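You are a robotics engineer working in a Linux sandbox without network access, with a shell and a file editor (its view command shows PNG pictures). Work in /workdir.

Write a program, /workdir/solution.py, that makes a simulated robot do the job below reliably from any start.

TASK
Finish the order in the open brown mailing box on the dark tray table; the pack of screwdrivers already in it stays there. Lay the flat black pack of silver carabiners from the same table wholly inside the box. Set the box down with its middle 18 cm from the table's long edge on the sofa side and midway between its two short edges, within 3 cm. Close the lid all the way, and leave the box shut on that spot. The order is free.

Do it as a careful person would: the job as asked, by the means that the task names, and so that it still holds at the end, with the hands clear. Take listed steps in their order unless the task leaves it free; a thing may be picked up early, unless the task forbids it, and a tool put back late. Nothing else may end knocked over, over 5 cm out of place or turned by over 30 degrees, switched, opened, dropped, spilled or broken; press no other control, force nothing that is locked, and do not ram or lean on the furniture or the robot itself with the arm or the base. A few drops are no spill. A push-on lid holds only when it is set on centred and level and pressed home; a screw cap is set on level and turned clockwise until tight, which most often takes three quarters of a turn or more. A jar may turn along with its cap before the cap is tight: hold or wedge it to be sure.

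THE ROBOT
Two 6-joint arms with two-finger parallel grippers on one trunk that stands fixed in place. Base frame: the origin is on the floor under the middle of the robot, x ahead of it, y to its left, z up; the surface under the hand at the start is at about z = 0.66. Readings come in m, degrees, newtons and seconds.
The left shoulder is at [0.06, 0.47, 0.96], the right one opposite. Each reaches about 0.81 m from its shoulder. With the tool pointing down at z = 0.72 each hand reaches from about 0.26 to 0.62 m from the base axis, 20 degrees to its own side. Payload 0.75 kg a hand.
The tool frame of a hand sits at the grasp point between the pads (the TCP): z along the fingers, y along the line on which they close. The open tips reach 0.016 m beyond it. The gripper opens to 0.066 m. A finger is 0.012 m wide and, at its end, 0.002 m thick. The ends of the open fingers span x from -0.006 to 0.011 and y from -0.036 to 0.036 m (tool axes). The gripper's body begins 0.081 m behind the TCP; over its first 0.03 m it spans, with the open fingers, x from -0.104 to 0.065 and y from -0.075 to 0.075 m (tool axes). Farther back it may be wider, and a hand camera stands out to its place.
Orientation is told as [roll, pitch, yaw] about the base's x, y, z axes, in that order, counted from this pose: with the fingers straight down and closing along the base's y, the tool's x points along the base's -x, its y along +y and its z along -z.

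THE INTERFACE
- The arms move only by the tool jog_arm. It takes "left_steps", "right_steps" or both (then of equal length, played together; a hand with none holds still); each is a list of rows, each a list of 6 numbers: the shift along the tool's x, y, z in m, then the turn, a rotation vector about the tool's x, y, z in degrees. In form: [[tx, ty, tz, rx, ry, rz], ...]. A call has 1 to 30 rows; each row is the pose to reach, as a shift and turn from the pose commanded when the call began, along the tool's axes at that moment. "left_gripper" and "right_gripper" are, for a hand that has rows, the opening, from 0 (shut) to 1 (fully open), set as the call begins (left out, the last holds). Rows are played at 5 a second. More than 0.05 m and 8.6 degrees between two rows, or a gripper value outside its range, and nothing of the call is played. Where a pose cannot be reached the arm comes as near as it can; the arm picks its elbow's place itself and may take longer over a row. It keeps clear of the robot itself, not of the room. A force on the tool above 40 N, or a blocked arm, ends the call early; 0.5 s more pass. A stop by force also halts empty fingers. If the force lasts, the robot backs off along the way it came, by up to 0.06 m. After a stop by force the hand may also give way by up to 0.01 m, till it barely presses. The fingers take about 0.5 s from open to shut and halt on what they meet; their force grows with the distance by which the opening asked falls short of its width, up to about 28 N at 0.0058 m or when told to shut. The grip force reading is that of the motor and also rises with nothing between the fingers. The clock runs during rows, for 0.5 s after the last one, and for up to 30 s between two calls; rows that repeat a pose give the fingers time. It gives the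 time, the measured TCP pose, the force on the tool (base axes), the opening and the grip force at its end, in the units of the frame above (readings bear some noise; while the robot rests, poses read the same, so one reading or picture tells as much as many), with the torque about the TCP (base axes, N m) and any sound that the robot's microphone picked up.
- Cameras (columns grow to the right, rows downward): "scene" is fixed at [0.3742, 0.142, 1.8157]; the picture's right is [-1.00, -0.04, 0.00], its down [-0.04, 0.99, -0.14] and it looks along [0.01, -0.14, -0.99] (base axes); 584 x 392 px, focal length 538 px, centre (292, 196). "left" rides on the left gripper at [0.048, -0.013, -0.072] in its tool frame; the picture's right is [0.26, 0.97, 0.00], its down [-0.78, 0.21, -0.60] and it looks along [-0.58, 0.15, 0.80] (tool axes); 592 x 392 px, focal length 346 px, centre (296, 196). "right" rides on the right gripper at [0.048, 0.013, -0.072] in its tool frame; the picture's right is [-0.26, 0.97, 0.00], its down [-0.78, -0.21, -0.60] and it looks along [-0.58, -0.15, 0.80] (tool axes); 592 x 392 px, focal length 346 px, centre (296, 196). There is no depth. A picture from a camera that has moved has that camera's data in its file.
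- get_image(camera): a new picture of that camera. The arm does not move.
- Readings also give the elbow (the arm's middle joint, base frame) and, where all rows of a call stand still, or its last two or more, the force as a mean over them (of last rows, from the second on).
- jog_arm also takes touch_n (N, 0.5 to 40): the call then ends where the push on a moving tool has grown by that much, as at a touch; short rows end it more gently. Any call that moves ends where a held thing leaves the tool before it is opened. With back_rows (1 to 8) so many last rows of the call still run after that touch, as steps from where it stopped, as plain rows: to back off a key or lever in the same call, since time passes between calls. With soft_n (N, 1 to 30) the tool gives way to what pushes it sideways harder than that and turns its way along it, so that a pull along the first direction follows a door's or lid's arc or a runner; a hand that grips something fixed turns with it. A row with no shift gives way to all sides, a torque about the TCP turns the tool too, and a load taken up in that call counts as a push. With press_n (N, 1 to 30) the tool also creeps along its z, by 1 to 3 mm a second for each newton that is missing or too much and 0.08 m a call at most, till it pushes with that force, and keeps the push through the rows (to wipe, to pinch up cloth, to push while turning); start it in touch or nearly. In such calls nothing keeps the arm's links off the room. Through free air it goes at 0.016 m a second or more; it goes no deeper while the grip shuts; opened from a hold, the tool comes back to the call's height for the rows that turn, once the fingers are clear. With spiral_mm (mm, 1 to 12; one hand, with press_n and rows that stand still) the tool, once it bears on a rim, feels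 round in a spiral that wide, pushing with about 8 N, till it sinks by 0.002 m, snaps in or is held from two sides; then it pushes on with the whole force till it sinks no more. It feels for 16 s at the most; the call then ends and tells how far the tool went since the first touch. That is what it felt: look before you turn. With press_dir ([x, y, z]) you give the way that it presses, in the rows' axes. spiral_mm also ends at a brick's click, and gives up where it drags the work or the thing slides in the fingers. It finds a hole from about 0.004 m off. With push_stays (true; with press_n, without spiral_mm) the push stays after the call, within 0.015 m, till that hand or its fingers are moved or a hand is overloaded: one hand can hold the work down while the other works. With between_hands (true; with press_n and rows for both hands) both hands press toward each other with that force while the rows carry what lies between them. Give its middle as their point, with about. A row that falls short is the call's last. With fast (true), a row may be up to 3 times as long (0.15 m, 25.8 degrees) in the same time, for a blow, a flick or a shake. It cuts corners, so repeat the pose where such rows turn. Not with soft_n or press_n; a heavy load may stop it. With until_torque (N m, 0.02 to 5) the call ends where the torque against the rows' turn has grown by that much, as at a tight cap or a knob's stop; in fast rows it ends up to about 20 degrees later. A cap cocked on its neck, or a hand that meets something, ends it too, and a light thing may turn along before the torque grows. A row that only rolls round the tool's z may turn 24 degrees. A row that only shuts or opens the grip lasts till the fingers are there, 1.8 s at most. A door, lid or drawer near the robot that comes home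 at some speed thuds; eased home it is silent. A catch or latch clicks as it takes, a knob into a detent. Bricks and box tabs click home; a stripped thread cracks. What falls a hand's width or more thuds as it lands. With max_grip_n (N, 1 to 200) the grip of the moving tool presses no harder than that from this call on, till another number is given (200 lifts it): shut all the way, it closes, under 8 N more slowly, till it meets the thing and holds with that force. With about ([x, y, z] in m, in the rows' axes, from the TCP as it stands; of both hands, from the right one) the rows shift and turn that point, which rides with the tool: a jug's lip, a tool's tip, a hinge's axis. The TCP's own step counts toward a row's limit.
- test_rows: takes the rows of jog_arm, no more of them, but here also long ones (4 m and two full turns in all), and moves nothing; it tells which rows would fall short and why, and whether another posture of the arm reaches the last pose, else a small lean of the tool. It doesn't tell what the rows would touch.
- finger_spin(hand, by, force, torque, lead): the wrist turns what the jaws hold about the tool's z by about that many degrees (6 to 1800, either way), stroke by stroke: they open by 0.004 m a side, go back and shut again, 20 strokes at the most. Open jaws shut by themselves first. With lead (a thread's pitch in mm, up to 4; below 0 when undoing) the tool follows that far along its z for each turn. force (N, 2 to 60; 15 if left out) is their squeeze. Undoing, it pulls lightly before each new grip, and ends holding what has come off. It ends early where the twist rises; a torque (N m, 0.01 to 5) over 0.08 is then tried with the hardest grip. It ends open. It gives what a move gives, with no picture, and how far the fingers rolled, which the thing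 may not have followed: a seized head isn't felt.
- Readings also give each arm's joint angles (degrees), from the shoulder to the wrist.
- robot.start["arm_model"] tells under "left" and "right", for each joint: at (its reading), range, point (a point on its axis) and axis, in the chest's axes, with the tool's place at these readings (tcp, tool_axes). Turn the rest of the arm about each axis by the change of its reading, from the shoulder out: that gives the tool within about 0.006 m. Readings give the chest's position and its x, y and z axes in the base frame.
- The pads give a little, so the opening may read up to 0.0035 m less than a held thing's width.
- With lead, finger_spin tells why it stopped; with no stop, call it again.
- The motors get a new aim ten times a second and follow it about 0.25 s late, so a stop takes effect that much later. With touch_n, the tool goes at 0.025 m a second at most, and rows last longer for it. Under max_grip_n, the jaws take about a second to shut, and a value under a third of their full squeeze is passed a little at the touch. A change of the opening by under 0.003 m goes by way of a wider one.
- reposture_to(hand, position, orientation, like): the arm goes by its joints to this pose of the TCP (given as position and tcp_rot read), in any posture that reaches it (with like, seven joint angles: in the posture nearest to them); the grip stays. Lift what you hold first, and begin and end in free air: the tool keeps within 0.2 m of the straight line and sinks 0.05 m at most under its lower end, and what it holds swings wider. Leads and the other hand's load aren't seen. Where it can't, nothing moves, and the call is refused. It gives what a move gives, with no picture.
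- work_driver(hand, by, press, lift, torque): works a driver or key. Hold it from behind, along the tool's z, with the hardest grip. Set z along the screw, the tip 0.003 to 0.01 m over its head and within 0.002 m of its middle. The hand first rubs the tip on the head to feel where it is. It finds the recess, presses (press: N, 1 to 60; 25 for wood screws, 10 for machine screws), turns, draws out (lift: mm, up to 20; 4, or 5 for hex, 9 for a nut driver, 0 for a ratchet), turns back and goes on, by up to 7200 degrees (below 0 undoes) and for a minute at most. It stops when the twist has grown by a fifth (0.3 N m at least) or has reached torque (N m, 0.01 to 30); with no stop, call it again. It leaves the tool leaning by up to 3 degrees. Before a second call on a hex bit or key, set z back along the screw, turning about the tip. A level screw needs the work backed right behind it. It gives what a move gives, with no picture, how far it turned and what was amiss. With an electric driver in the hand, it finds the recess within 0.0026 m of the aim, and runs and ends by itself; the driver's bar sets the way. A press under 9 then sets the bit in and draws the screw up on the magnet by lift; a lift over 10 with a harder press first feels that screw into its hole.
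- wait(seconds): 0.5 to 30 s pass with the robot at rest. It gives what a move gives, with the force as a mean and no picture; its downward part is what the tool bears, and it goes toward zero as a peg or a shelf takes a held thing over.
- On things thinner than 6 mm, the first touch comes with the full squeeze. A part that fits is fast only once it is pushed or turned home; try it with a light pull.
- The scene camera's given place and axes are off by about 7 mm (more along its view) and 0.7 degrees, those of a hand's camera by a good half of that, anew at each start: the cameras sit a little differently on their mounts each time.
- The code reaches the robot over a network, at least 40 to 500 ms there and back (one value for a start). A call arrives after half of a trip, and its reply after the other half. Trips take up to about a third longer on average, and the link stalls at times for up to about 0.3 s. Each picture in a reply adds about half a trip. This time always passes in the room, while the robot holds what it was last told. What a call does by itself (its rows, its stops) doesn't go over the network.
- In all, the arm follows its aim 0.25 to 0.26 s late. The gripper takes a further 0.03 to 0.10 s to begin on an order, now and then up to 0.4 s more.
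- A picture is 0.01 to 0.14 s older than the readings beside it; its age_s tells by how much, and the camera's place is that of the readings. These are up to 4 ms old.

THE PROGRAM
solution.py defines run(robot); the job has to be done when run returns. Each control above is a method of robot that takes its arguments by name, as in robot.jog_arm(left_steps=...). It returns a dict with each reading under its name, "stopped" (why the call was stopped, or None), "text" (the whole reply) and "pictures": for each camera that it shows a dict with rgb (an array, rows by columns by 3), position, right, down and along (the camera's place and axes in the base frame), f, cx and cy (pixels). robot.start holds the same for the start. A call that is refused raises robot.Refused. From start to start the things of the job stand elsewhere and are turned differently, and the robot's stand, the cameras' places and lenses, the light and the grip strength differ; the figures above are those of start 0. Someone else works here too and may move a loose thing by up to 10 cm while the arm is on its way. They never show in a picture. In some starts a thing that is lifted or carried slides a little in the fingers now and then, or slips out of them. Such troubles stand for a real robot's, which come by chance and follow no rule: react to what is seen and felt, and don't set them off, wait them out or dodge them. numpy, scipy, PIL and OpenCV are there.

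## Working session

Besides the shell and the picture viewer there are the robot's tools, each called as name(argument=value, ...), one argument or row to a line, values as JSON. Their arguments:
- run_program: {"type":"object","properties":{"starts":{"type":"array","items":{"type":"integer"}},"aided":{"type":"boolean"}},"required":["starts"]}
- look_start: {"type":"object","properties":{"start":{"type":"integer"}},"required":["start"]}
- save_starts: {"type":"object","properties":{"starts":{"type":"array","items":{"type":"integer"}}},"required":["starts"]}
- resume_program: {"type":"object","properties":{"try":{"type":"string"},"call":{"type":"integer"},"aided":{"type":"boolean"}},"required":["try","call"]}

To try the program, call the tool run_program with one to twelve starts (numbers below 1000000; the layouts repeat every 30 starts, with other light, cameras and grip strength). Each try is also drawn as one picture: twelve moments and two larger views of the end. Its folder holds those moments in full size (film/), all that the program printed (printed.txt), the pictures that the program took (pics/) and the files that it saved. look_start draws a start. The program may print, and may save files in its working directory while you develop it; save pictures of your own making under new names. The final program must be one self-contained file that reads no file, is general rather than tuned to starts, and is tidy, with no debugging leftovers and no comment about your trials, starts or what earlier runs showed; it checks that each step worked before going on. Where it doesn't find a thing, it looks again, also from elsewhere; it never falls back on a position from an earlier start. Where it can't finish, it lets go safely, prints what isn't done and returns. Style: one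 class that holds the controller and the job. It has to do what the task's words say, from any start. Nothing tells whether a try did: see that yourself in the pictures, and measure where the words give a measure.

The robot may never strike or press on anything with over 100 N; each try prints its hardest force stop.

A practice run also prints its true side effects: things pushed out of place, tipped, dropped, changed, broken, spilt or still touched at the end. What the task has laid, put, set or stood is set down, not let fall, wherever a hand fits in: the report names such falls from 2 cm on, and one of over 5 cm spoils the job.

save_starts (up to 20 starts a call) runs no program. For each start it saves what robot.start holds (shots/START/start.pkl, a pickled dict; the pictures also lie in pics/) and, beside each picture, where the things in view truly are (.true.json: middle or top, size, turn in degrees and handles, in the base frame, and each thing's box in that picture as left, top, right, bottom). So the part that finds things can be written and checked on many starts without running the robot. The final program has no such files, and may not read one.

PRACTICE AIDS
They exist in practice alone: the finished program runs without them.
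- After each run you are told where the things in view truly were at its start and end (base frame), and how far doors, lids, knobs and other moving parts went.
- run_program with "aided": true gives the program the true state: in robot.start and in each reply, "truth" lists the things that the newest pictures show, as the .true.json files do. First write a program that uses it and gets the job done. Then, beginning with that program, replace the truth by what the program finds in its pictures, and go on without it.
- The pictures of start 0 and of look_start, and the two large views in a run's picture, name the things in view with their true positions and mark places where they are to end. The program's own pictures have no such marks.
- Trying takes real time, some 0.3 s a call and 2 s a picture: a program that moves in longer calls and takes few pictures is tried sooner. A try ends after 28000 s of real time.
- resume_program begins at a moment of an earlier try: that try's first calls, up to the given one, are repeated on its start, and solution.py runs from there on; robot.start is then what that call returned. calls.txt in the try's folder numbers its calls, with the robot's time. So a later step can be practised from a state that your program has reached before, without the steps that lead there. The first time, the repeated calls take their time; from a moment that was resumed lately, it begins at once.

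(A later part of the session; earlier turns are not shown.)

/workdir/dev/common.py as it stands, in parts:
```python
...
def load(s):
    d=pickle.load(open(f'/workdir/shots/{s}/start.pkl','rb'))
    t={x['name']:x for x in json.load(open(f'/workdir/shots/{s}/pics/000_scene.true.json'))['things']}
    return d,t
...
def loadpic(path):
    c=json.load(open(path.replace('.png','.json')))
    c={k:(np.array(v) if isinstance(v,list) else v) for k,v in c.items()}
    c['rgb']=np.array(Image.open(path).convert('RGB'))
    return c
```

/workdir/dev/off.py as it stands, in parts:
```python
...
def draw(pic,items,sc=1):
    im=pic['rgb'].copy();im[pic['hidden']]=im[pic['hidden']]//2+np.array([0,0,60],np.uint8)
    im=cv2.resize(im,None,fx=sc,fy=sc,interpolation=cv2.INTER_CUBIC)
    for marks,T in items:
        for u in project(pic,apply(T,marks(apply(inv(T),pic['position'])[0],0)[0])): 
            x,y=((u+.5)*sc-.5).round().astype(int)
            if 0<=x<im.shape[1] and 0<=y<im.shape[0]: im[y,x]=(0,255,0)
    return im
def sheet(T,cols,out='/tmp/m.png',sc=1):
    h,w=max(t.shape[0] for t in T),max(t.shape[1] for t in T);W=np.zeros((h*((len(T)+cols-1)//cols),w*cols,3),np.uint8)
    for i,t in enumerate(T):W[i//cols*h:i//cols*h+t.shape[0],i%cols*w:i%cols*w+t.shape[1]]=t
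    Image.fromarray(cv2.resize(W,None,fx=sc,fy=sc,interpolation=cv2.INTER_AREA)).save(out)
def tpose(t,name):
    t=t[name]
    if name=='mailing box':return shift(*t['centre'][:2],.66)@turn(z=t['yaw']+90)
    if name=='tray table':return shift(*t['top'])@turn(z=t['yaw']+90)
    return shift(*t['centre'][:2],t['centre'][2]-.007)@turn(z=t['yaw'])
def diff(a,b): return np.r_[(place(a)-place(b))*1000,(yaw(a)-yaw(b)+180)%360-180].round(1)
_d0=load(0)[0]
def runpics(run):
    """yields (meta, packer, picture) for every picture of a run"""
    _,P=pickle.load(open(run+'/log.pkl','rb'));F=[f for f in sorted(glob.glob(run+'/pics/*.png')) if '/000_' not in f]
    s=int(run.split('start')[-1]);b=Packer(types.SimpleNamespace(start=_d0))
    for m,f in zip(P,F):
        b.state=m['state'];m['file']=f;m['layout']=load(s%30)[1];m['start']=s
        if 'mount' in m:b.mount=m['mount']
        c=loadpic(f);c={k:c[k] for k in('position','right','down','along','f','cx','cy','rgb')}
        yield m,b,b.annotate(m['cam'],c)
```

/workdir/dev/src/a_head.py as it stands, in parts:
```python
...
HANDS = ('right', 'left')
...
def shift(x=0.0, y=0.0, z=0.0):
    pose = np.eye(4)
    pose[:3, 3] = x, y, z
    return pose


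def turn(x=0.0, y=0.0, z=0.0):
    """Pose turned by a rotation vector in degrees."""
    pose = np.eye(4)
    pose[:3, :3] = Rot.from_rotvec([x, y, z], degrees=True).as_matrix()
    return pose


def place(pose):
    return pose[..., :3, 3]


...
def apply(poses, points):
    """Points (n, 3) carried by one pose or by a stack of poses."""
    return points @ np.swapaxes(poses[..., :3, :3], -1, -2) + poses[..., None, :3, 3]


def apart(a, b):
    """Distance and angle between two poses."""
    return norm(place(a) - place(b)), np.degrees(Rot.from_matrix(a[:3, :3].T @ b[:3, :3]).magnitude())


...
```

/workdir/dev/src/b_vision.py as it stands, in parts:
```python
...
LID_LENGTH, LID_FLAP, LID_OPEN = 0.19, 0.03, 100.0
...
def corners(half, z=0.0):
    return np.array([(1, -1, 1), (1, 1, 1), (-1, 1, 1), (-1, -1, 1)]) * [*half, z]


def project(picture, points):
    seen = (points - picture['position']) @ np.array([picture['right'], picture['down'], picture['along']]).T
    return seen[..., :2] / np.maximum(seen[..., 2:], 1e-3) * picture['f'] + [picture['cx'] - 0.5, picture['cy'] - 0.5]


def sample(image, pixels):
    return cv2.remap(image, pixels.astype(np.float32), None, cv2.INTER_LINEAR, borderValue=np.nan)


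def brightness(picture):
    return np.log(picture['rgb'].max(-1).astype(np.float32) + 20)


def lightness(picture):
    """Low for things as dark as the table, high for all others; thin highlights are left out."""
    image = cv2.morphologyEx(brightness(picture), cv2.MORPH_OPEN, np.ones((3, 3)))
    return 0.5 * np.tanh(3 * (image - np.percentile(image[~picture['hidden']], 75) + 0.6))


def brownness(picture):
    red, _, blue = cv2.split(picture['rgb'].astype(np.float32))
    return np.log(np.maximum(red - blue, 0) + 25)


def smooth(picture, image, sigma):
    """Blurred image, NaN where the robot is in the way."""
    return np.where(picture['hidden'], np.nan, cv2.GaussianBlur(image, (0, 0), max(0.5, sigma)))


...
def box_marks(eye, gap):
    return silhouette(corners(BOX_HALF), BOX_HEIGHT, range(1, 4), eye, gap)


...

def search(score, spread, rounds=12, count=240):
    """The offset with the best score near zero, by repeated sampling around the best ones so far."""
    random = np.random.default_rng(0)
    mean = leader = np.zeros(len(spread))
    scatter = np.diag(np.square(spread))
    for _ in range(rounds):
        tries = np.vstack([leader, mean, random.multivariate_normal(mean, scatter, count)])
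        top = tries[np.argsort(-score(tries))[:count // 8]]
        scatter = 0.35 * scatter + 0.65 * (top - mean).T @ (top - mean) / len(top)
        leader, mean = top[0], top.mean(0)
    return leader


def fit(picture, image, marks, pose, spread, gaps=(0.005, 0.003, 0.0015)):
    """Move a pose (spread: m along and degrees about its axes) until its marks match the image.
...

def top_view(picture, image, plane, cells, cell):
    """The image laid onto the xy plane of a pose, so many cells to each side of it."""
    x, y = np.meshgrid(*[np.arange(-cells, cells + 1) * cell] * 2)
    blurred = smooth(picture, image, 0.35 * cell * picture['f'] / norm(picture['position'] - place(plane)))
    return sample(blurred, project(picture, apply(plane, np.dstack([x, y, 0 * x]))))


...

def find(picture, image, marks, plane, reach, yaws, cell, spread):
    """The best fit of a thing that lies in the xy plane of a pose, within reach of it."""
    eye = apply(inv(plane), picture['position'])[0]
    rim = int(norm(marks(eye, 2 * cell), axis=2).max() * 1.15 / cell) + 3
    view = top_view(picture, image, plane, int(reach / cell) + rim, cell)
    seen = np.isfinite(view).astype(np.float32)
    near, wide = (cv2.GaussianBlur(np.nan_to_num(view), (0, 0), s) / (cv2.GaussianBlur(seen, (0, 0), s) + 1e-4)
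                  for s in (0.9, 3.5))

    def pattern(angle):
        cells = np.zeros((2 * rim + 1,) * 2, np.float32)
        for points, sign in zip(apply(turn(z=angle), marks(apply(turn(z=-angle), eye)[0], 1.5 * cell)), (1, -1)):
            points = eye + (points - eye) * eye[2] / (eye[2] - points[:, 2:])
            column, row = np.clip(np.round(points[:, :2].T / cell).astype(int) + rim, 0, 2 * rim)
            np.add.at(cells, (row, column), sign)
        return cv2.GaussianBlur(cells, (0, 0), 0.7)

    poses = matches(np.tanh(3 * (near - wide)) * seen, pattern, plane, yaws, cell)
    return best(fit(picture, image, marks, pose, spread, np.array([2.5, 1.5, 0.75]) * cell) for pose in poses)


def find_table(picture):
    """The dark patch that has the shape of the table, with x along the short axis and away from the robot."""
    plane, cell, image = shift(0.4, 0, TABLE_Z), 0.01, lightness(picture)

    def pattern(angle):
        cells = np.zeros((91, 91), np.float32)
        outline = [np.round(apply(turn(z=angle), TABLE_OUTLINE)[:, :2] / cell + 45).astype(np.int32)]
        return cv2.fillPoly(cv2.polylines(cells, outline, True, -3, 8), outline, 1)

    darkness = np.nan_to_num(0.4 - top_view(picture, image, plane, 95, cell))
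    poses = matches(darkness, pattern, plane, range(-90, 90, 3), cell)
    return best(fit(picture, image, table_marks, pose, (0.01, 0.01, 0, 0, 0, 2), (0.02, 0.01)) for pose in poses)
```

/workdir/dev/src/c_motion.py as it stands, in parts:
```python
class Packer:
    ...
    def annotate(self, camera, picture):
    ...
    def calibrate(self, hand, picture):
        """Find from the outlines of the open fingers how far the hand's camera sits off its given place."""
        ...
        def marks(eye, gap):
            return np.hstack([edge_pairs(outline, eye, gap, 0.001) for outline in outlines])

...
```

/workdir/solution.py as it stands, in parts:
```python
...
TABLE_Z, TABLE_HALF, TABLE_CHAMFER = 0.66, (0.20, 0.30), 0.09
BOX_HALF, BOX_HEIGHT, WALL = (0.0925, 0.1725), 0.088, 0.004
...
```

```bash
cd /workdir/dev; cat > t6.py <<'E'
from off import *
def cases():
    for run in sorted(glob.glob('../runs/01[23]_*')):
        m,b,p=next(runpics(run));yield m['start'],m['layout'],p
    for s in range(40):
        d,t=load(s);b=Packer(types.SimpleNamespace(start=d));yield s,t,b.annotate('scene',d['pictures']['scene'])
def lid_marks(eye,gap):
    return np.hstack([box_marks(eye,gap)])
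for s,t,p in list(cases())[int(sys.argv[1])::2]:
    out=[]
    for img in(brownness(p),lightness(p),.5*(brownness(p)+lightness(p)),brownness(p)*.35):
        FT=[];_b=best
        def best(f):
            FT[:]=list(f);return _b(FT)
        import off;off.best=best
        box=find(p,img,box_marks,shift(.45,0,TABLE_Z),.5,range(-90,91,3),.005,(.008,.008,0,0,0,2));off.best=best=_b
        ok=lambda f:norm(diff(f[0],tpose(t,'mailing box'))[:2])<45
        out.append('%s %.2f/%.2f'%('ok ' if ok(box) else 'BAD',max([f[1]*f[2] for f in FT if ok(f)]+[0]),max([f[1]*f[2] for f in FT if not ok(f)]+[0])))
    h=p['hidden'].astype(np.uint8);pts=np.vstack([corners(np.add(BOX_HALF,.008),z) for z in(0,BOX_HEIGHT)]+[corners((.02,.18),.28)+[.11,0,0]])
    cv2.fillConvexPoly(h,cv2.convexHull(project(p,apply(box[0],pts)).astype(np.int32)),1);q=dict(p,hidden=h>0)
    tab=find(q,lightness(p),table_marks,box[0],.22,range(-45,46,3),.005,(.008,.008,.008,0,0,2))
    print(s,out,round(box[2],2),diff(tab[0],tpose(t,'tray table')),np.array(tab[1:]).round(2))
E
export OMP_NUM_THREADS=1 OPENBLAS_NUM_THREADS=1; python t6.py 0 > /tmp/a.txt 2>&1 & python t6.py 1 >/tmp/b.txt 2>&1; wait; cat /tmp/a.txt /tmp/b.txt | sort -n | tr -s ' ' | tr -d "',"
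```

```text
0 [ok 0.61/0.54 ok 0.62/0.47 ok 0.62/0.51 ok 0.32/0.22] 0.71 [138. 19.5 32.4 50.4] [0.3 0.64]
1 [BAD 0.00/0.53 BAD 0.00/0.45 BAD 0.00/0.41 BAD 0.00/0.25] 0.8 [404.9 39.2 -48.9 98.8] [0.27 0.54]
2 [ok 0.63/0.60 ok 0.52/0.49 ok 0.59/0.56 ok 0.36/0.32] 0.68 [ 12.5 5.9 -50. 3. ] [0.57 0.34]
3 [BAD 0.00/0.61 BAD 0.33/0.49 BAD 0.34/0.58 BAD 0.00/0.36] 1.0 [ 83.6 -94.9 35.1 -89.6] [0.4 0.46]
4 [ok 0.60/0.46 ok 0.50/0.47 ok 0.56/0.44 ok 0.32/0.24] 0.67 [ -3.6 -29.3 -49. 3.4] [0.54 0.31]
5 [ok 0.83/0.57 ok 0.83/0.50 ok 0.83/0.53 ok 0.47/0.31] 0.9 [ -5.9 -14.7 -17.2 0.2] [0.72 0.5 ]
6 [BAD 0.00/0.51 BAD 0.36/0.48 BAD 0.00/0.49 BAD 0.00/0.26] 0.87 [120.4 106.3 -3.5 91.6] [0.32 0.54]
7 [ok 0.82/0.48 ok 0.81/0.48 ok 0.82/0.48 ok 0.47/0.28] 0.89 [ 0.4 -9.1 2.7 -0.5] [0.63 0.34]
8 [ok 0.75/0.46 ok 0.71/0.44 ok 0.74/0.46 ok 0.40/0.26] 0.91 [ 2.8 10.9 12.4 -0.8] [0.52 0.33]
9 [ok 0.68/0.64 ok 0.64/0.58 ok 0.66/0.62 ok 0.38/0.34] 0.73 [-0.7 0.5 -1.8 -0.8] [0.74 0.46]
10 [ok 0.55/0.50 ok 0.55/0.47 ok 0.55/0.45 ok 0.27/0.23] 0.67 [-9.5 -8.4 15.4 -0.9] [0.48 0.36]
11 [ok 0.67/0.51 ok 0.60/0.50 ok 0.64/0.51 ok 0.39/0.30] 0.71 [ 0.5 5. 44.2 0.2] [0.7 0.36]
12 [ok 0.91/0.55 ok 0.86/0.50 ok 0.89/0.50 ok 0.53/0.33] 1.0 [-2.6 4.2 -9.3 -1. ] [0.62 0.49]
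13 [ok 0.82/0.55 ok 0.81/0.49 ok 0.82/0.51 ok 0.42/0.40] 1.0 [-11.7 13.9 7.5 -0.1] [0.6 0.58]
14 [ok 0.61/0.55 ok 0.62/0.49 ok 0.62/0.52 ok 0.37/0.34] 0.67 [242.6 44.4 -12.6 5.4] [0.24 0.64]
15 [BAD 0.00/0.42 BAD 0.00/0.47 BAD 0.00/0.36 BAD 0.00/0.23] 0.69 [436.9 -41.8 -73.3 -80.3] [0.21 0.6 ]
16 [ok 0.64/0.50 ok 0.65/0.50 ok 0.65/0.50 ok 0.35/0.29] 0.76 [-12.8 4.2 -6.2 -0.4] [0.59 0.4 ]
17 [BAD 0.00/0.54 BAD 0.00/0.46 BAD 0.31/0.50 BAD 0.00/0.34] 0.91 [110.6 128.2 -35.4 -85.5] [0.34 0.43]
18 [BAD 0.00/0.49 ok 0.39/0.36 BAD 0.38/0.42 BAD 0.00/0.25] 0.91 [ 99.8 102.1 -32.7 96.2] [0.24 0.57]
19 [ok 0.82/0.65 ok 0.76/0.58 ok 0.80/0.62 ok 0.47/0.35] 0.88 [-13.8 -5.3 -3.6 -1.4] [0.82 0.54]
20 [ok 0.88/0.63 ok 0.81/0.55 ok 0.85/0.59 BAD 0.47/0.47] 0.88 [ 75.9 269.6 57.6 -89.7] [0.27 0.72]
21 [ok 0.76/0.50 ok 0.65/0.46 ok 0.72/0.46 ok 0.41/0.26] 0.84 [ 8.7 -17.1 13.1 -0.2] [0.71 0.35]
22 [BAD 0.00/0.36 BAD 0.00/0.45 BAD 0.00/0.32 BAD 0.00/0.21] 0.74 [ 94.5 89.5 -4.6 -85.6] [0.34 0.37]
23 [ok 0.77/0.45 ok 0.62/0.47 ok 0.72/0.47 ok 0.41/0.27] 0.87 [ 6.6 2.3 12.2 -1.1] [0.71 0.35]
24 [ok 0.92/0.56 ok 0.86/0.54 ok 0.90/0.55 ok 0.55/0.36] 1.0 [ -1.1 -11.8 -8.4 0.9] [0.83 0.53]
25 [BAD 0.00/0.30 BAD 0.00/0.34 ok 0.34/0.28 BAD 0.00/0.19] 0.62 [388. -22.1 -25.6 -81.8] [0.32 0.38]
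26 [BAD 0.00/0.45 BAD 0.00/0.46 BAD 0.31/0.44 BAD 0.00/0.24] 0.81 [92.3 87.1 41.3 88.5] [0.29 0.53]
27 [ok 0.93/0.54 ok 0.87/0.57 ok 0.91/0.58 ok 0.54/0.32] 1.0 [10.4 4.9 0.7 0.5] [0.69 0.54]
28 [ok 0.86/0.57 ok 0.67/0.53 ok 0.79/0.54 ok 0.47/0.42] 1.0 [ 5. 6.2 -8. 0.9] [0.61 0.54]
29 [ok 0.79/0.51 ok 0.72/0.50 ok 0.77/0.49 ok 0.47/0.32] 0.91 [ 7.9 -15.9 2. 0.5] [0.61 0.35]
30 [ok 0.62/0.35 ok 0.66/0.48 ok 0.64/0.40 ok 0.30/0.23] 0.76 [-18.9 1.4 -10.4 -0.6] [0.65 0.58]
31 [BAD 0.00/0.28 BAD 0.00/0.46 BAD 0.00/0.31 BAD 0.00/0.18] 0.89 [332.3 19.7 10.4 98.7] [0.36 0.48]
32 [ok 0.61/0.46 ok 0.56/0.46 ok 0.59/0.46 ok 0.33/0.23] 0.69 [11. -4.1 16.8 1. ] [0.58 0.52]
33 [BAD 0.58/0.59 ok 0.58/0.57 BAD 0.58/0.59 BAD 0.32/0.37] 0.7 [ 85.9 -87.1 1.1 -91.2] [0.46 0.41]
34 [BAD 0.00/0.48 BAD 0.00/0.38 BAD 0.36/0.42 BAD 0.00/0.24] 0.93 [ 589.8 1.8 -254. -79.2] [0.27 0.58]
35 [BAD 0.00/0.56 BAD 0.00/0.47 BAD 0.00/0.54 BAD 0.00/0.33] 0.97 [ 93.1 -84.3 76.2 -88.1] [0.42 0.53]
36 [BAD 0.00/0.35 BAD 0.30/0.44 BAD 0.29/0.33 BAD 0.00/0.19] 0.5 [ 510.2 4.3 -144. 100.3] [0.4 0.38]
37 [BAD 0.48/0.50 ok 0.48/0.46 ok 0.48/0.44 BAD 0.26/0.31] 0.87 [ 79.6 197. -8.2 -43.9] [0.41 0.44]
38 [BAD 0.38/0.49 BAD 0.39/0.47 BAD 0.38/0.48 BAD 0.21/0.29] 0.74 [ 88.9 62.3 44.8 -87.9] [0.48 0.56]
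39 [ok 0.56/0.44 ok 0.52/0.44 ok 0.54/0.44 ok 0.32/0.23] 0.6 [ -19. -8.9 -100.3 2.1] [0.65 0.31]
90 [ok 0.89/0.48 ok 0.88/0.47 ok 0.89/0.46 ok 0.47/0.24] 1.0 [-9.1 -1.2 -5.9 -0.4] [0.54 0.72]
91 [BAD 0.68/0.72 ok 0.71/0.55 ok 0.69/0.65 BAD 0.29/0.36] 1.0 [371.6 23.4 3. 100.3] [0.19 0.8 ]
92 [BAD 0.77/0.84 ok 0.79/0.63 ok 0.77/0.77 BAD 0.34/0.44] 1.0 [ 89.2 -116.5 -73.4 89.3] [0.34 0.5 ]
93 [ok 0.87/0.57 ok 0.85/0.56 ok 0.86/0.57 ok 0.51/0.37] 1.0 [ -3.2 -15.1 -4.3 -0. ] [0.6 0.74]
94 [ok 0.89/0.77 ok 0.81/0.55 ok 0.86/0.74 BAD 0.47/0.55] 1.0 [145.8 243.9 -30.4 -54.3] [0.2 0.81]
95 [ok 0.80/0.57 ok 0.84/0.48 ok 0.82/0.54 ok 0.40/0.33] 1.0 [ 1.1 -7.9 5.7 0.8] [0.73 0.75]
96 [BAD 0.86/0.88 ok 0.78/0.68 ok 0.83/0.82 BAD 0.44/0.48] 1.0 [385.5 18.8 -44.4 101.3] [0.24 0.8 ]
97 [ok 0.86/0.59 ok 0.82/0.62 ok 0.84/0.63 ok 0.46/0.39] 1.0 [ -8.5 24.8 -13.3 0.3] [0.76 0.51]
98 [ok 0.59/0.58 ok 0.54/0.52 ok 0.59/0.54 ok 0.38/0.33] 1.0 [-4.5 -4.5 21.5 -0.1] [0.65 0.75]
99 [ok 0.87/0.75 ok 0.86/0.57 ok 0.87/0.72 BAD 0.46/0.55] 1.0 [-28.3 49.3 -16.5 -90.4] [0.19 0.76]
100 [ok 0.82/0.62 ok 0.76/0.47 ok 0.79/0.55 ok 0.41/0.36] 1.0 [ 4.1 -2.5 -6.4 -0.2] [0.62 0.5 ]
101 [ok 0.70/0.51 ok 0.69/0.37 ok 0.69/0.47 ok 0.36/0.25] 0.81 [-14.9 -0.9 25.3 0.4] [0.71 0.34]
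102 [ok 0.90/0.66 ok 0.84/0.49 ok 0.88/0.64 ok 0.52/0.49] 1.0 [ 1.5 -2.2 -2.8 0.3] [0.59 0.74]
103 [ok 0.80/0.54 ok 0.68/0.48 ok 0.75/0.51 ok 0.40/0.38] 1.0 [-21.5 -29.4 4.7 -0.1] [0.57 0.75]
104 [ok 0.93/0.58 ok 0.75/0.50 ok 0.87/0.53 ok 0.53/0.34] 1.0 [-6.9 -0.8 5.3 -0.1] [0.63 0.73]
```

```bash
cd /workdir/dev; python - <<'E'
s=open('src/b_vision.py').read()
i=s.index('def top_view(')
s=s[:i]+'''def find(picture, image, marks, plane, reach, yaws, cell, spread):
    """Up to three fits, the best first, of a thing that lies in the xy plane of a pose and within reach of it."""
    eye = apply(inv(plane), picture['position'])[0]
    rim, cells = int(norm(marks(eye, 2 * cell), axis=2).max() * 1.15 / cell) + 3, int(reach / cell)
    x, y = np.meshgrid(*[np.arange(-cells - rim, cells + rim + 1) * cell] * 2)
    blurred = smooth(picture, image, 0.35 * cell * picture['f'] / norm(eye))
    view = sample(blurred, project(picture, apply(plane, np.dstack([x, y, 0 * x]))))
    seen = np.isfinite(view).astype(np.float32)
    near, wide = (cv2.GaussianBlur(np.nan_to_num(view), (0, 0), s) / (cv2.GaussianBlur(seen, (0, 0), s) + 1e-4)
                  for s in (0.9, 3.5))
    view = np.tanh(3 * (near - wide)) * seen
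    matches = []
    for angle in yaws:
        pattern = np.zeros((2 * rim + 1,) * 2, np.float32)
        for points, sign in zip(apply(turn(z=angle), marks(apply(turn(z=-angle), eye)[0], 1.5 * cell)), (1, -1)):
            points = eye + (points - eye) * eye[2] / (eye[2] - points[:, 2:])
            column, row = np.clip(np.round(points[:, :2].T / cell).astype(int) + rim, 0, 2 * rim)
            np.add.at(pattern, (row, column), sign)
        _, value, _, at = cv2.minMaxLoc(cv2.matchTemplate(view, cv2.GaussianBlur(pattern, (0, 0), 0.7), cv2.TM_CCORR))
        matches.append((value, plane @ shift(*(np.array(at) - cells) * cell) @ turn(z=angle)))
    poses = []
    for _, pose in sorted(matches, key=lambda match: -match[0]):
        if len(poses) < 3 and all((np.array(apart(pose, other)) > [0.02, 13]).any() for other in poses):
            poses.append(pose)
    return ranked(fit(picture, image, marks, pose, spread, np.array([2.5, 1.5, 0.75]) * cell) for pose in poses)


def ranked(fits):
    return sorted(fits, key=lambda item: -item[1] * item[2])


def hide(picture, points):
    """The picture with the convex shape of some points left out."""
    hull = cv2.convexHull(project(picture, points).astype(np.int32))
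    return dict(picture, hidden=cv2.fillConvexPoly(picture['hidden'].astype(np.uint8), hull, 1) > 0)


def lid_pose(box, angle):
    """Frame in the middle of the hinge; the lid reaches along its -x and has its outside toward +z."""
    return box @ shift(BOX_HALF[0], 0, BOX_HEIGHT) @ turn(y=angle)


def find_table_and_box(picture):
    """Fits of the table and of the open box on it."""
    light, pairs = lightness(picture), []
    for box in find(picture, (brownness(picture) + light) / 2, box_marks, shift(0.45, 0, TABLE_Z), 0.55,
                    range(-66, 67, 3), 0.005, (0.008, 0.008, 0.004, 0, 0, 2)):
        body = [apply(box[0], corners(np.add(BOX_HALF, 0.008), z)) for z in (0, BOX_HEIGHT)]
        lid_edge = apply(lid_pose(box[0], LID_OPEN) @ shift(-LID_LENGTH), corners((0.01, BOX_HALF[1] + 0.008), 0.01))
        table = find(hide(picture, np.vstack([*body, lid_edge])), light, table_marks, box[0], 0.22, range(-45, 46, 3),
                     0.005, (0.008, 0.008, 0.008, 0, 0, 2))[0]
        pairs.append((table, box))
    return max(pairs, key=lambda pair: pair[0][1] + pair[1][1])

'''
open('src/b_vision.py','w').write(s)
E
cat > t6.py <<'E'
from off import *
def cases():
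    for run in sorted(glob.glob('../runs/01[23]_*')):
        m,b,p=next(runpics(run));yield m['start'],m['layout'],p
    for s in range(40):
        d,t=load(s);b=Packer(types.SimpleNamespace(start=d));yield s,t,b.annotate('scene',d['pictures']['scene'])
for s,t,p in list(cases())[int(sys.argv[1])::2]:
    tab,box=find_table_and_box(p);z=box[0][2,3]-.66
    box=fit(p,brownness(p),box_marks,shift(z=tab[0][2,3]-box[0][2,3])@box[0],(.008,.008,0,0,0,1),(.008,.004,.002))
    e=diff(tab[0],tpose(t,'tray table'))
    print(s,e,np.array(tab[1:]).round(2),round(z*1000),(diff(box[0],tpose(t,'mailing box'))-e)[[0,1,3]],np.array(box[1:]).round(2))
E
export OMP_NUM_THREADS=1 OPENBLAS_NUM_THREADS=1; time (python t6.py 0 > /tmp/a.txt 2>&1 & python t6.py 1 >/tmp/b.txt 2>&1; wait); cat /tmp/a.txt /tmp/b.txt | sort -n | tr -s ' ' | tr -d "',"
```

```text
0 [-3.1 2.9 42.5 -3.1] [0.5 0.39] 14 [11.2 9.4 2.9] [0.62 0.73]
1 [ 968.3 35.4 -566.4 -1.6] [0.42 0.71] -143 [-408.6 -243.2 -1.1] [0.05 0.69]
2 [-11.7 -3.4 21.4 -1.4] [0.52 0.34] 0 [7.8 7.8 1.3] [0.69 0.69]
3 [ -9.3 -3.8 -17.5 0.3] [0.94 0.24] -18 [ 6.5 8.4 -0.5] [0.74 0.44]
4 [ -4.6 -30.4 -51.9 3. ] [0.52 0.32] 0 [ 2.6 21.4 -2.7] [0.75 0.68]
5 [ -5.8 -14.7 -17.2 0.2] [0.71 0.5 ] -2 [ 1. 4.7 -0.3] [0.81 0.9 ]
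6 [-6.4 2.3 19. -0.3] [0.57 0.38] 35 [ 3. 1.2 -0.5] [0.75 0.54]
7 [ 0.4 -9.2 2.4 -0.5] [0.63 0.34] 3 [0.7 4.1 0.4] [0.84 0.9 ]
8 [ 2.8 11.4 12.7 -0.8] [0.52 0.33] 14 [-2.5 -0.4 0.9] [0.8 0.91]
9 [-0.7 0.5 -1.7 -0.8] [0.75 0.46] 6 [-1.3 -1.8 0.8] [0.85 0.73]
10 [-9.2 -8.3 16.6 -1. ] [0.48 0.36] 15 [-1.4 4. 1.6] [0.81 0.67]
11 [-0.1 4.8 47.3 0.4] [0.71 0.36] -131 [ 1.5 -4.7 -0.3] [0.87 0.7 ]
12 [-2.8 4.2 -9.2 -1.1] [0.62 0.5 ] 3 [-2.2 -0.7 0.7] [0.79 1. ]
13 [-11.7 13.9 7.5 -0.1] [0.6 0.58] 12 [-0.3 -1.9 -0.1] [0.8 1. ]
14 [269.2 30.8 -73.2 8.1] [0.23 0.67] 15 [-256.9 -17.3 -8.7] [0.79 0.76]
15 [699.1 118.6 -1.9 -87.7] [0.32 0.46] -27 [-189.9 72.8 29.1] [0.26 0.74]
16 [-12.9 4.3 -6.3 -0.4] [0.59 0.4 ] 5 [-0.3 0.2 0.6] [0.74 0.76]
17 [4.7 1.3 4. 0. ] [0.67 0.39] -26 [ 1.6 5.6 -0.7] [0.72 0.42]
18 [-10.8 -7.6 19.1 -0.7] [0.53 0.36] 21 [ 6.3 0.5 -1. ] [0.66 0.56]
19 [-13.8 -5.4 -2.2 -1.4] [0.81 0.55] 10 [-0.1 -0.1 0.8] [0.85 0.9 ]
20 [7.9 1.3 6.7 0.9] [0.79 0.61] 17 [-1.3 0.8 -0.8] [0.86 1. ]
21 [ 9.5 -17.8 10.9 -0.5] [0.7 0.35] 19 [-1.7 2.2 0.5] [0.91 0.85]
22 [ 990.7 -44.3 -618.3 0.5] [0.28 0.68] -100 [-502.5 -229.6 6.8] [0.22 0.68]
23 [ 5.7 1.3 9.2 -0.7] [0.71 0.35] 15 [-1.1 -1.1 -0.5] [0.89 0.87]
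24 [ -0.7 -11.7 -9.5 1.1] [0.83 0.53] 2 [-0.6 2.5 -1. ] [0.82 1. ]
25 [-10.8 7.9 -15.2 0.3] [0.68 0.24] -8 [5.5 9.8 0.1] [0.64 0.49]
26 [-15. 4.7 -73.9 -0.6] [0.61 0.31] -68 [ 18.1 -15.4 0.6] [0.8 0.38]
27 [10.5 4.9 0.8 0.5] [0.69 0.54] 8 [1.5 0. 0.3] [0.87 1. ]
28 [-0.4 4.7 -3. -0.7] [0.59 0.54] 3 [-1.3 -1.3 0.2] [0.82 1. ]
29 [ 7.8 -15.9 1.5 0.5] [0.59 0.36] -5 [ 1.8 -2.7 -1.2] [0.84 0.91]
30 [-18.8 1.4 -9.6 -0.7] [0.65 0.59] -1 [-0.1 -2.6 0.6] [0.72 0.76]
31 [597.6 27.1 -66.5 0.3] [0.45 0.48] -49 [-162.2 -299.7 2.9] [0.27 1. ]
32 [11.4 -4.7 16.1 0.8] [0.6 0.52] 20 [-4.8 -0.5 0.4] [0.84 0.7 ]
33 [-9.6 12.4 3.9 -1. ] [0.68 0.47] 4 [ 2.8 -2.7 0.2] [0.78 0.71]
34 [ -4.6 1.4 -15.7 0.7] [0.93 0.22] -11 [ 7.4 0.3 -0.1] [0.75 0.47]
35 [ 18.3 -19.9 -151.9 1.2] [0.7 0.39] -159 [ 33.4 -57.6 -1.2] [0.69 0.52]
36 [ 46.1 -44.4 -153. -5.1] [0.47 0.3 ] -84 [ 3.1 18.5 4.6] [0.69 0.45]
37 [ -0.3 -22.1 2.2 3. ] [0.62 0.47] 19 [-1.5 5.2 -4.2] [0.72 0.58]
38 [ -9.7 -16.5 -13.6 2.5] [0.6 0.52] -49 [-1.1 9.7 -2.6] [0.8 0.42]
39 [-19. -9.8 -99.6 2.1] [0.66 0.31] -22 [31.3 18.9 -3.6] [0.72 0.74]
90 [-9.1 -1.2 -5.6 -0.4] [0.54 0.73] -2 [-0.6 -0.5 0.5] [0.77 1. ]
91 [-5.5 -3.4 9.8 1.1] [0.57 0.48] 25 [ 0.1 1.4 -0.5] [0.7 1. ]
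92 [-19. -5.5 4.4 0.3] [0.6 0.46] 20 [-1.2 0.9 -0.2] [0.73 1. ]
93 [ -3.1 -14.9 -3.9 -0.1] [0.6 0.75] -1 [3.9 0.8 0.1] [0.82 1. ]
94 [ 9.2 3. 1.5 -0.3] [0.62 0.73] 13 [-1. -1.4 0.2] [0.85 1. ]
95 [ 1.1 -7.9 5.6 0.8] [0.73 0.75] 6 [ 3.9 1.2 -0.2] [0.78 1. ]
96 [ -8.6 -1.3 -12.8 0.2] [0.64 0.47] -9 [ 0.4 0.6 -0.3] [0.81 1. ]
97 [ -8.5 24.8 -13.2 0.3] [0.76 0.51] -8 [ 1.4 -2.7 -0.2] [0.8 1. ]
98 [-4.6 -4.4 21.4 -0.1] [0.65 0.74] 28 [-1. 1.1 0.6] [0.82 1. ]
99 [21.3 13.1 5.8 -0.5] [0.66 0.73] 17 [-5. -0.2 0.6] [0.83 1. ]
100 [ 4. -2.6 -5.7 -0.1] [0.62 0.5 ] 4 [ 0.5 -0.4 -0.4] [0.75 1. ]
101 [-15.2 -0.8 35.1 -0.2] [0.72 0.34] -1 [ 3.8 -4.5 -0.1] [0.62 0.81]
102 [ 1.5 -2.1 -3. 0.5] [0.59 0.74] 6 [-0.8 -0.2 -0.4] [0.81 1. ]
103 [-21.4 -29.3 5.1 -0.1] [0.57 0.76] 15 [-0.6 2.2 0.2] [0.75 1. ]
104 [-7. -0.9 5.4 0.1] [0.63 0.73] 9 [0.1 0.7 0.3] [0.89 1. ]
real	1m21.493s
user	2m36.619s
sys	0m0.334s
```

```bash
cd /workdir/dev; python - <<'E'
s=open('src/b_vision.py').read()
i=s.index('def search(');j=s.index('def find(')
s=s[:i]+'''def search(score, start, spread, rounds=12, count=240):
    """The vector with the best score near a start, by repeated sampling around the best ones so far."""
    random = np.random.default_rng(0)
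    mean = best = start
    scatter = np.diag(np.square(spread))
    for _ in range(rounds):
        tries = np.vstack([best, mean, random.multivariate_normal(mean, scatter, count)])
        top = tries[np.argsort(-score(tries))[:count // 8]]
        scatter = 0.35 * scatter + 0.65 * (top - mean).T @ (top - mean) / len(top)
        best, mean = top[0], top.mean(0)
    return best


def fit(picture, image, marks, pose, spread, gaps=(0.005, 0.003, 0.0015)):
    """Move a pose (spread: m along and degrees about its axes) until its marks match the image.

    Returns the pose, the mean contrast of the marks in view (1 at best) and the share of them in view.
    """
    def moved(offsets):
        offsets = offsets * spread
        steps = np.tile(np.eye(4), (len(offsets), 1, 1))
        steps[:, :3, 3], steps[:, :3, :3] = offsets[:, :3], Rot.from_rotvec(offsets[:, 3:], degrees=True).as_matrix()
        return pose @ steps

    def contrast(offsets):
        light, dark = np.hsplit(sample(blurred, project(picture, apply(moved(offsets), np.vstack(pairs)))), 2)
        return np.tanh(2 * (light - dark))

    def score(offsets):
        return np.nansum(contrast(offsets), 1) - 0.1 * np.square(offsets).sum(1)

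    offset, pixel = np.zeros((1, 6)), norm(picture['position'] - place(pose)) / picture['f']
    for stage, gap in enumerate(np.maximum(gaps, pixel)):
        blurred = smooth(picture, image, 0.45 * gap / pixel)
        pairs = marks(apply(inv(moved(offset)[0]), picture['position'])[0], gap)
        offset = search(score, offset[0], np.repeat([0.35, 0.55], 3) ** stage)[None]
    values = contrast(offset)
    seen = np.isfinite(values)
    return moved(offset)[0], np.nansum(values) / max(seen.sum(), 1), seen.mean()


'''+s[j:]
open('src/b_vision.py','w').write(s)
s=open('off.py').read()
s=s.replace("    for m,f in zip(P,F):","""    if cal and 'mount' not in P[-1]:
        for h in HANDS:
            c=loadpic(run+f'/pics/000_{h}.png');c={k:c[k] for k in('position','right','down','along','f','cx','cy','rgb')}
            c0=_d0['pictures'][h];c.update({k:np.array(c0[k]) for k in('position','right','down','along')})
            b.mount[h],sc=b.calibrate(h,c)
    for m,f in zip(P,F):""").replace("def runpics(run):","def runpics(run,cal=False):")
open('off.py','w').write(s)
E
cat > t7.py <<'E'
from off import *
T=[];D=[]
for run in sorted(glob.glob('../runs/01[23]_*')):
    if len(glob.glob(run+'/pics/*.png'))<5:continue
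    for m,b,p in runpics(run,True):
        if not m['tag'].startswith('pack'):continue
        t=tpose(m['truth'],'carabiner pack');t0=time.time()
        F=find(p,brightness(p),pack_marks,t,.13,range(0,360,4),.002,(.008,.008,.008,3,3,3));f=F[0]
        L=shift(.041,-.037);d=inv(t@L)@f[0]@L
        print(m['start'],m['tag'],m['cam'],(b.mount[m['cam']]*1000).round(1),(place(d)*1000).round(1),Rot.from_matrix(d[:3,:3]).as_rotvec(degrees=True).round(1),np.array([g[1:] for g in F]).round(2).ravel(),'%.1fs'%(time.time()-t0))
        T.append(draw(p,[(pack_marks,f[0])]));D.append((p,f))
pickle.dump(D,open('packs.pkl','wb'))
sheet(T,4,sc=.83)
E
python t7.py
```

```text
101 pack left [-0.6  0.7 -2.7] [ 0.6 -6.   7.8] [-6.7 -1.2  2.5] [0.69 0.39 0.45 0.32 0.17 0.79] 1.9s
90 pack right [ 0.3 -1.3 -2. ] [-2.3  5.6  2.9] [-0.5 -2.   2.2] [0.84 0.41 0.63 0.38 0.63 0.38] 1.9s
93 pack right [-2.1 -3.7 -0.1] [-10.1  -3.9   3.2] [-1.3  3.  -5.2] [0.69 0.72 0.48 0.64 0.26 0.79] 2.0s
92 pack11 right [-7.4 -7.2 -0.1] [-0.5 -5.4 -4.8] [-2.3  1.9  3.6] [0.74 0.37 0.5  0.42 0.2  0.79] 2.1s
92 pack4 right [-7.4 -7.2 -0.1] [ -0.4  -1.5 -11.8] [9.5 2.1 2.9] [0.5  0.36 0.18 0.84 0.41 0.31] 1.9s
92 pack11 right [-7.4 -7.2 -0.1] [ -2.8 -10.6  -1.1] [-8.6  0.5  3.3] [0.71 0.47 0.42 0.55 0.16 0.9 ] 1.8s
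92 pack4 right [-7.4 -7.2 -0.1] [-0.6 -8.7 -0.3] [-5.6  0.1  3.3] [0.68 0.42 0.43 0.47 0.39 0.51] 1.9s
96 pack11 left [-2.8  5.6 -0.1] [-6.6 21.3  3.4] [ 3.3 -1.   4. ] [0.67 0.55 0.21 0.97 0.18 0.89] 2.0s
96 pack11 left [-2.8  5.6 -0.1] [ 8.3 21.8  2.6] [-1.   0.5  2.3] [0.59 0.42 0.43 0.48 0.43 0.49] 2.1s
98 pack11 right [-0.1 -1.6  1.5] [ 2.2  6.6 -1.2] [-0.7 -1.4  2.4] [0.7  0.47 0.56 0.42 0.54 0.43] 2.3s
98 pack4 right [-0.1 -1.6  1.5] [-2.   3.3  4. ] [-1.3 -3.4  1.3] [0.49 0.44 0.19 0.68 0.3  0.43] 2.3s
98 pack11 right [-0.1 -1.6  1.5] [-2.2  2.7  3.3] [-6.1 -2.2  2.6] [0.7  0.5  0.43 0.57 0.19 0.89] 2.5s
98 pack4 right [-0.1 -1.6  1.5] [-2.8  3.3  2.4] [-4.   0.   1.8] [0.67 0.4  0.43 0.46 0.19 0.77] 2.3s
99 pack11 right [ 2.6 -1.1 -5.8] [9.9 8.6 3.9] [-2.2 -6.1 -1.4] [0.75 0.59 0.49 0.51 0.5  0.51] 2.3s
99 pack11 right [ 2.6 -1.1 -5.8] [3.3 5.1 5.5] [-8.4 -5.2  0.1] [0.64 0.47 0.37 0.55 0.21 0.72] 2.3s
```

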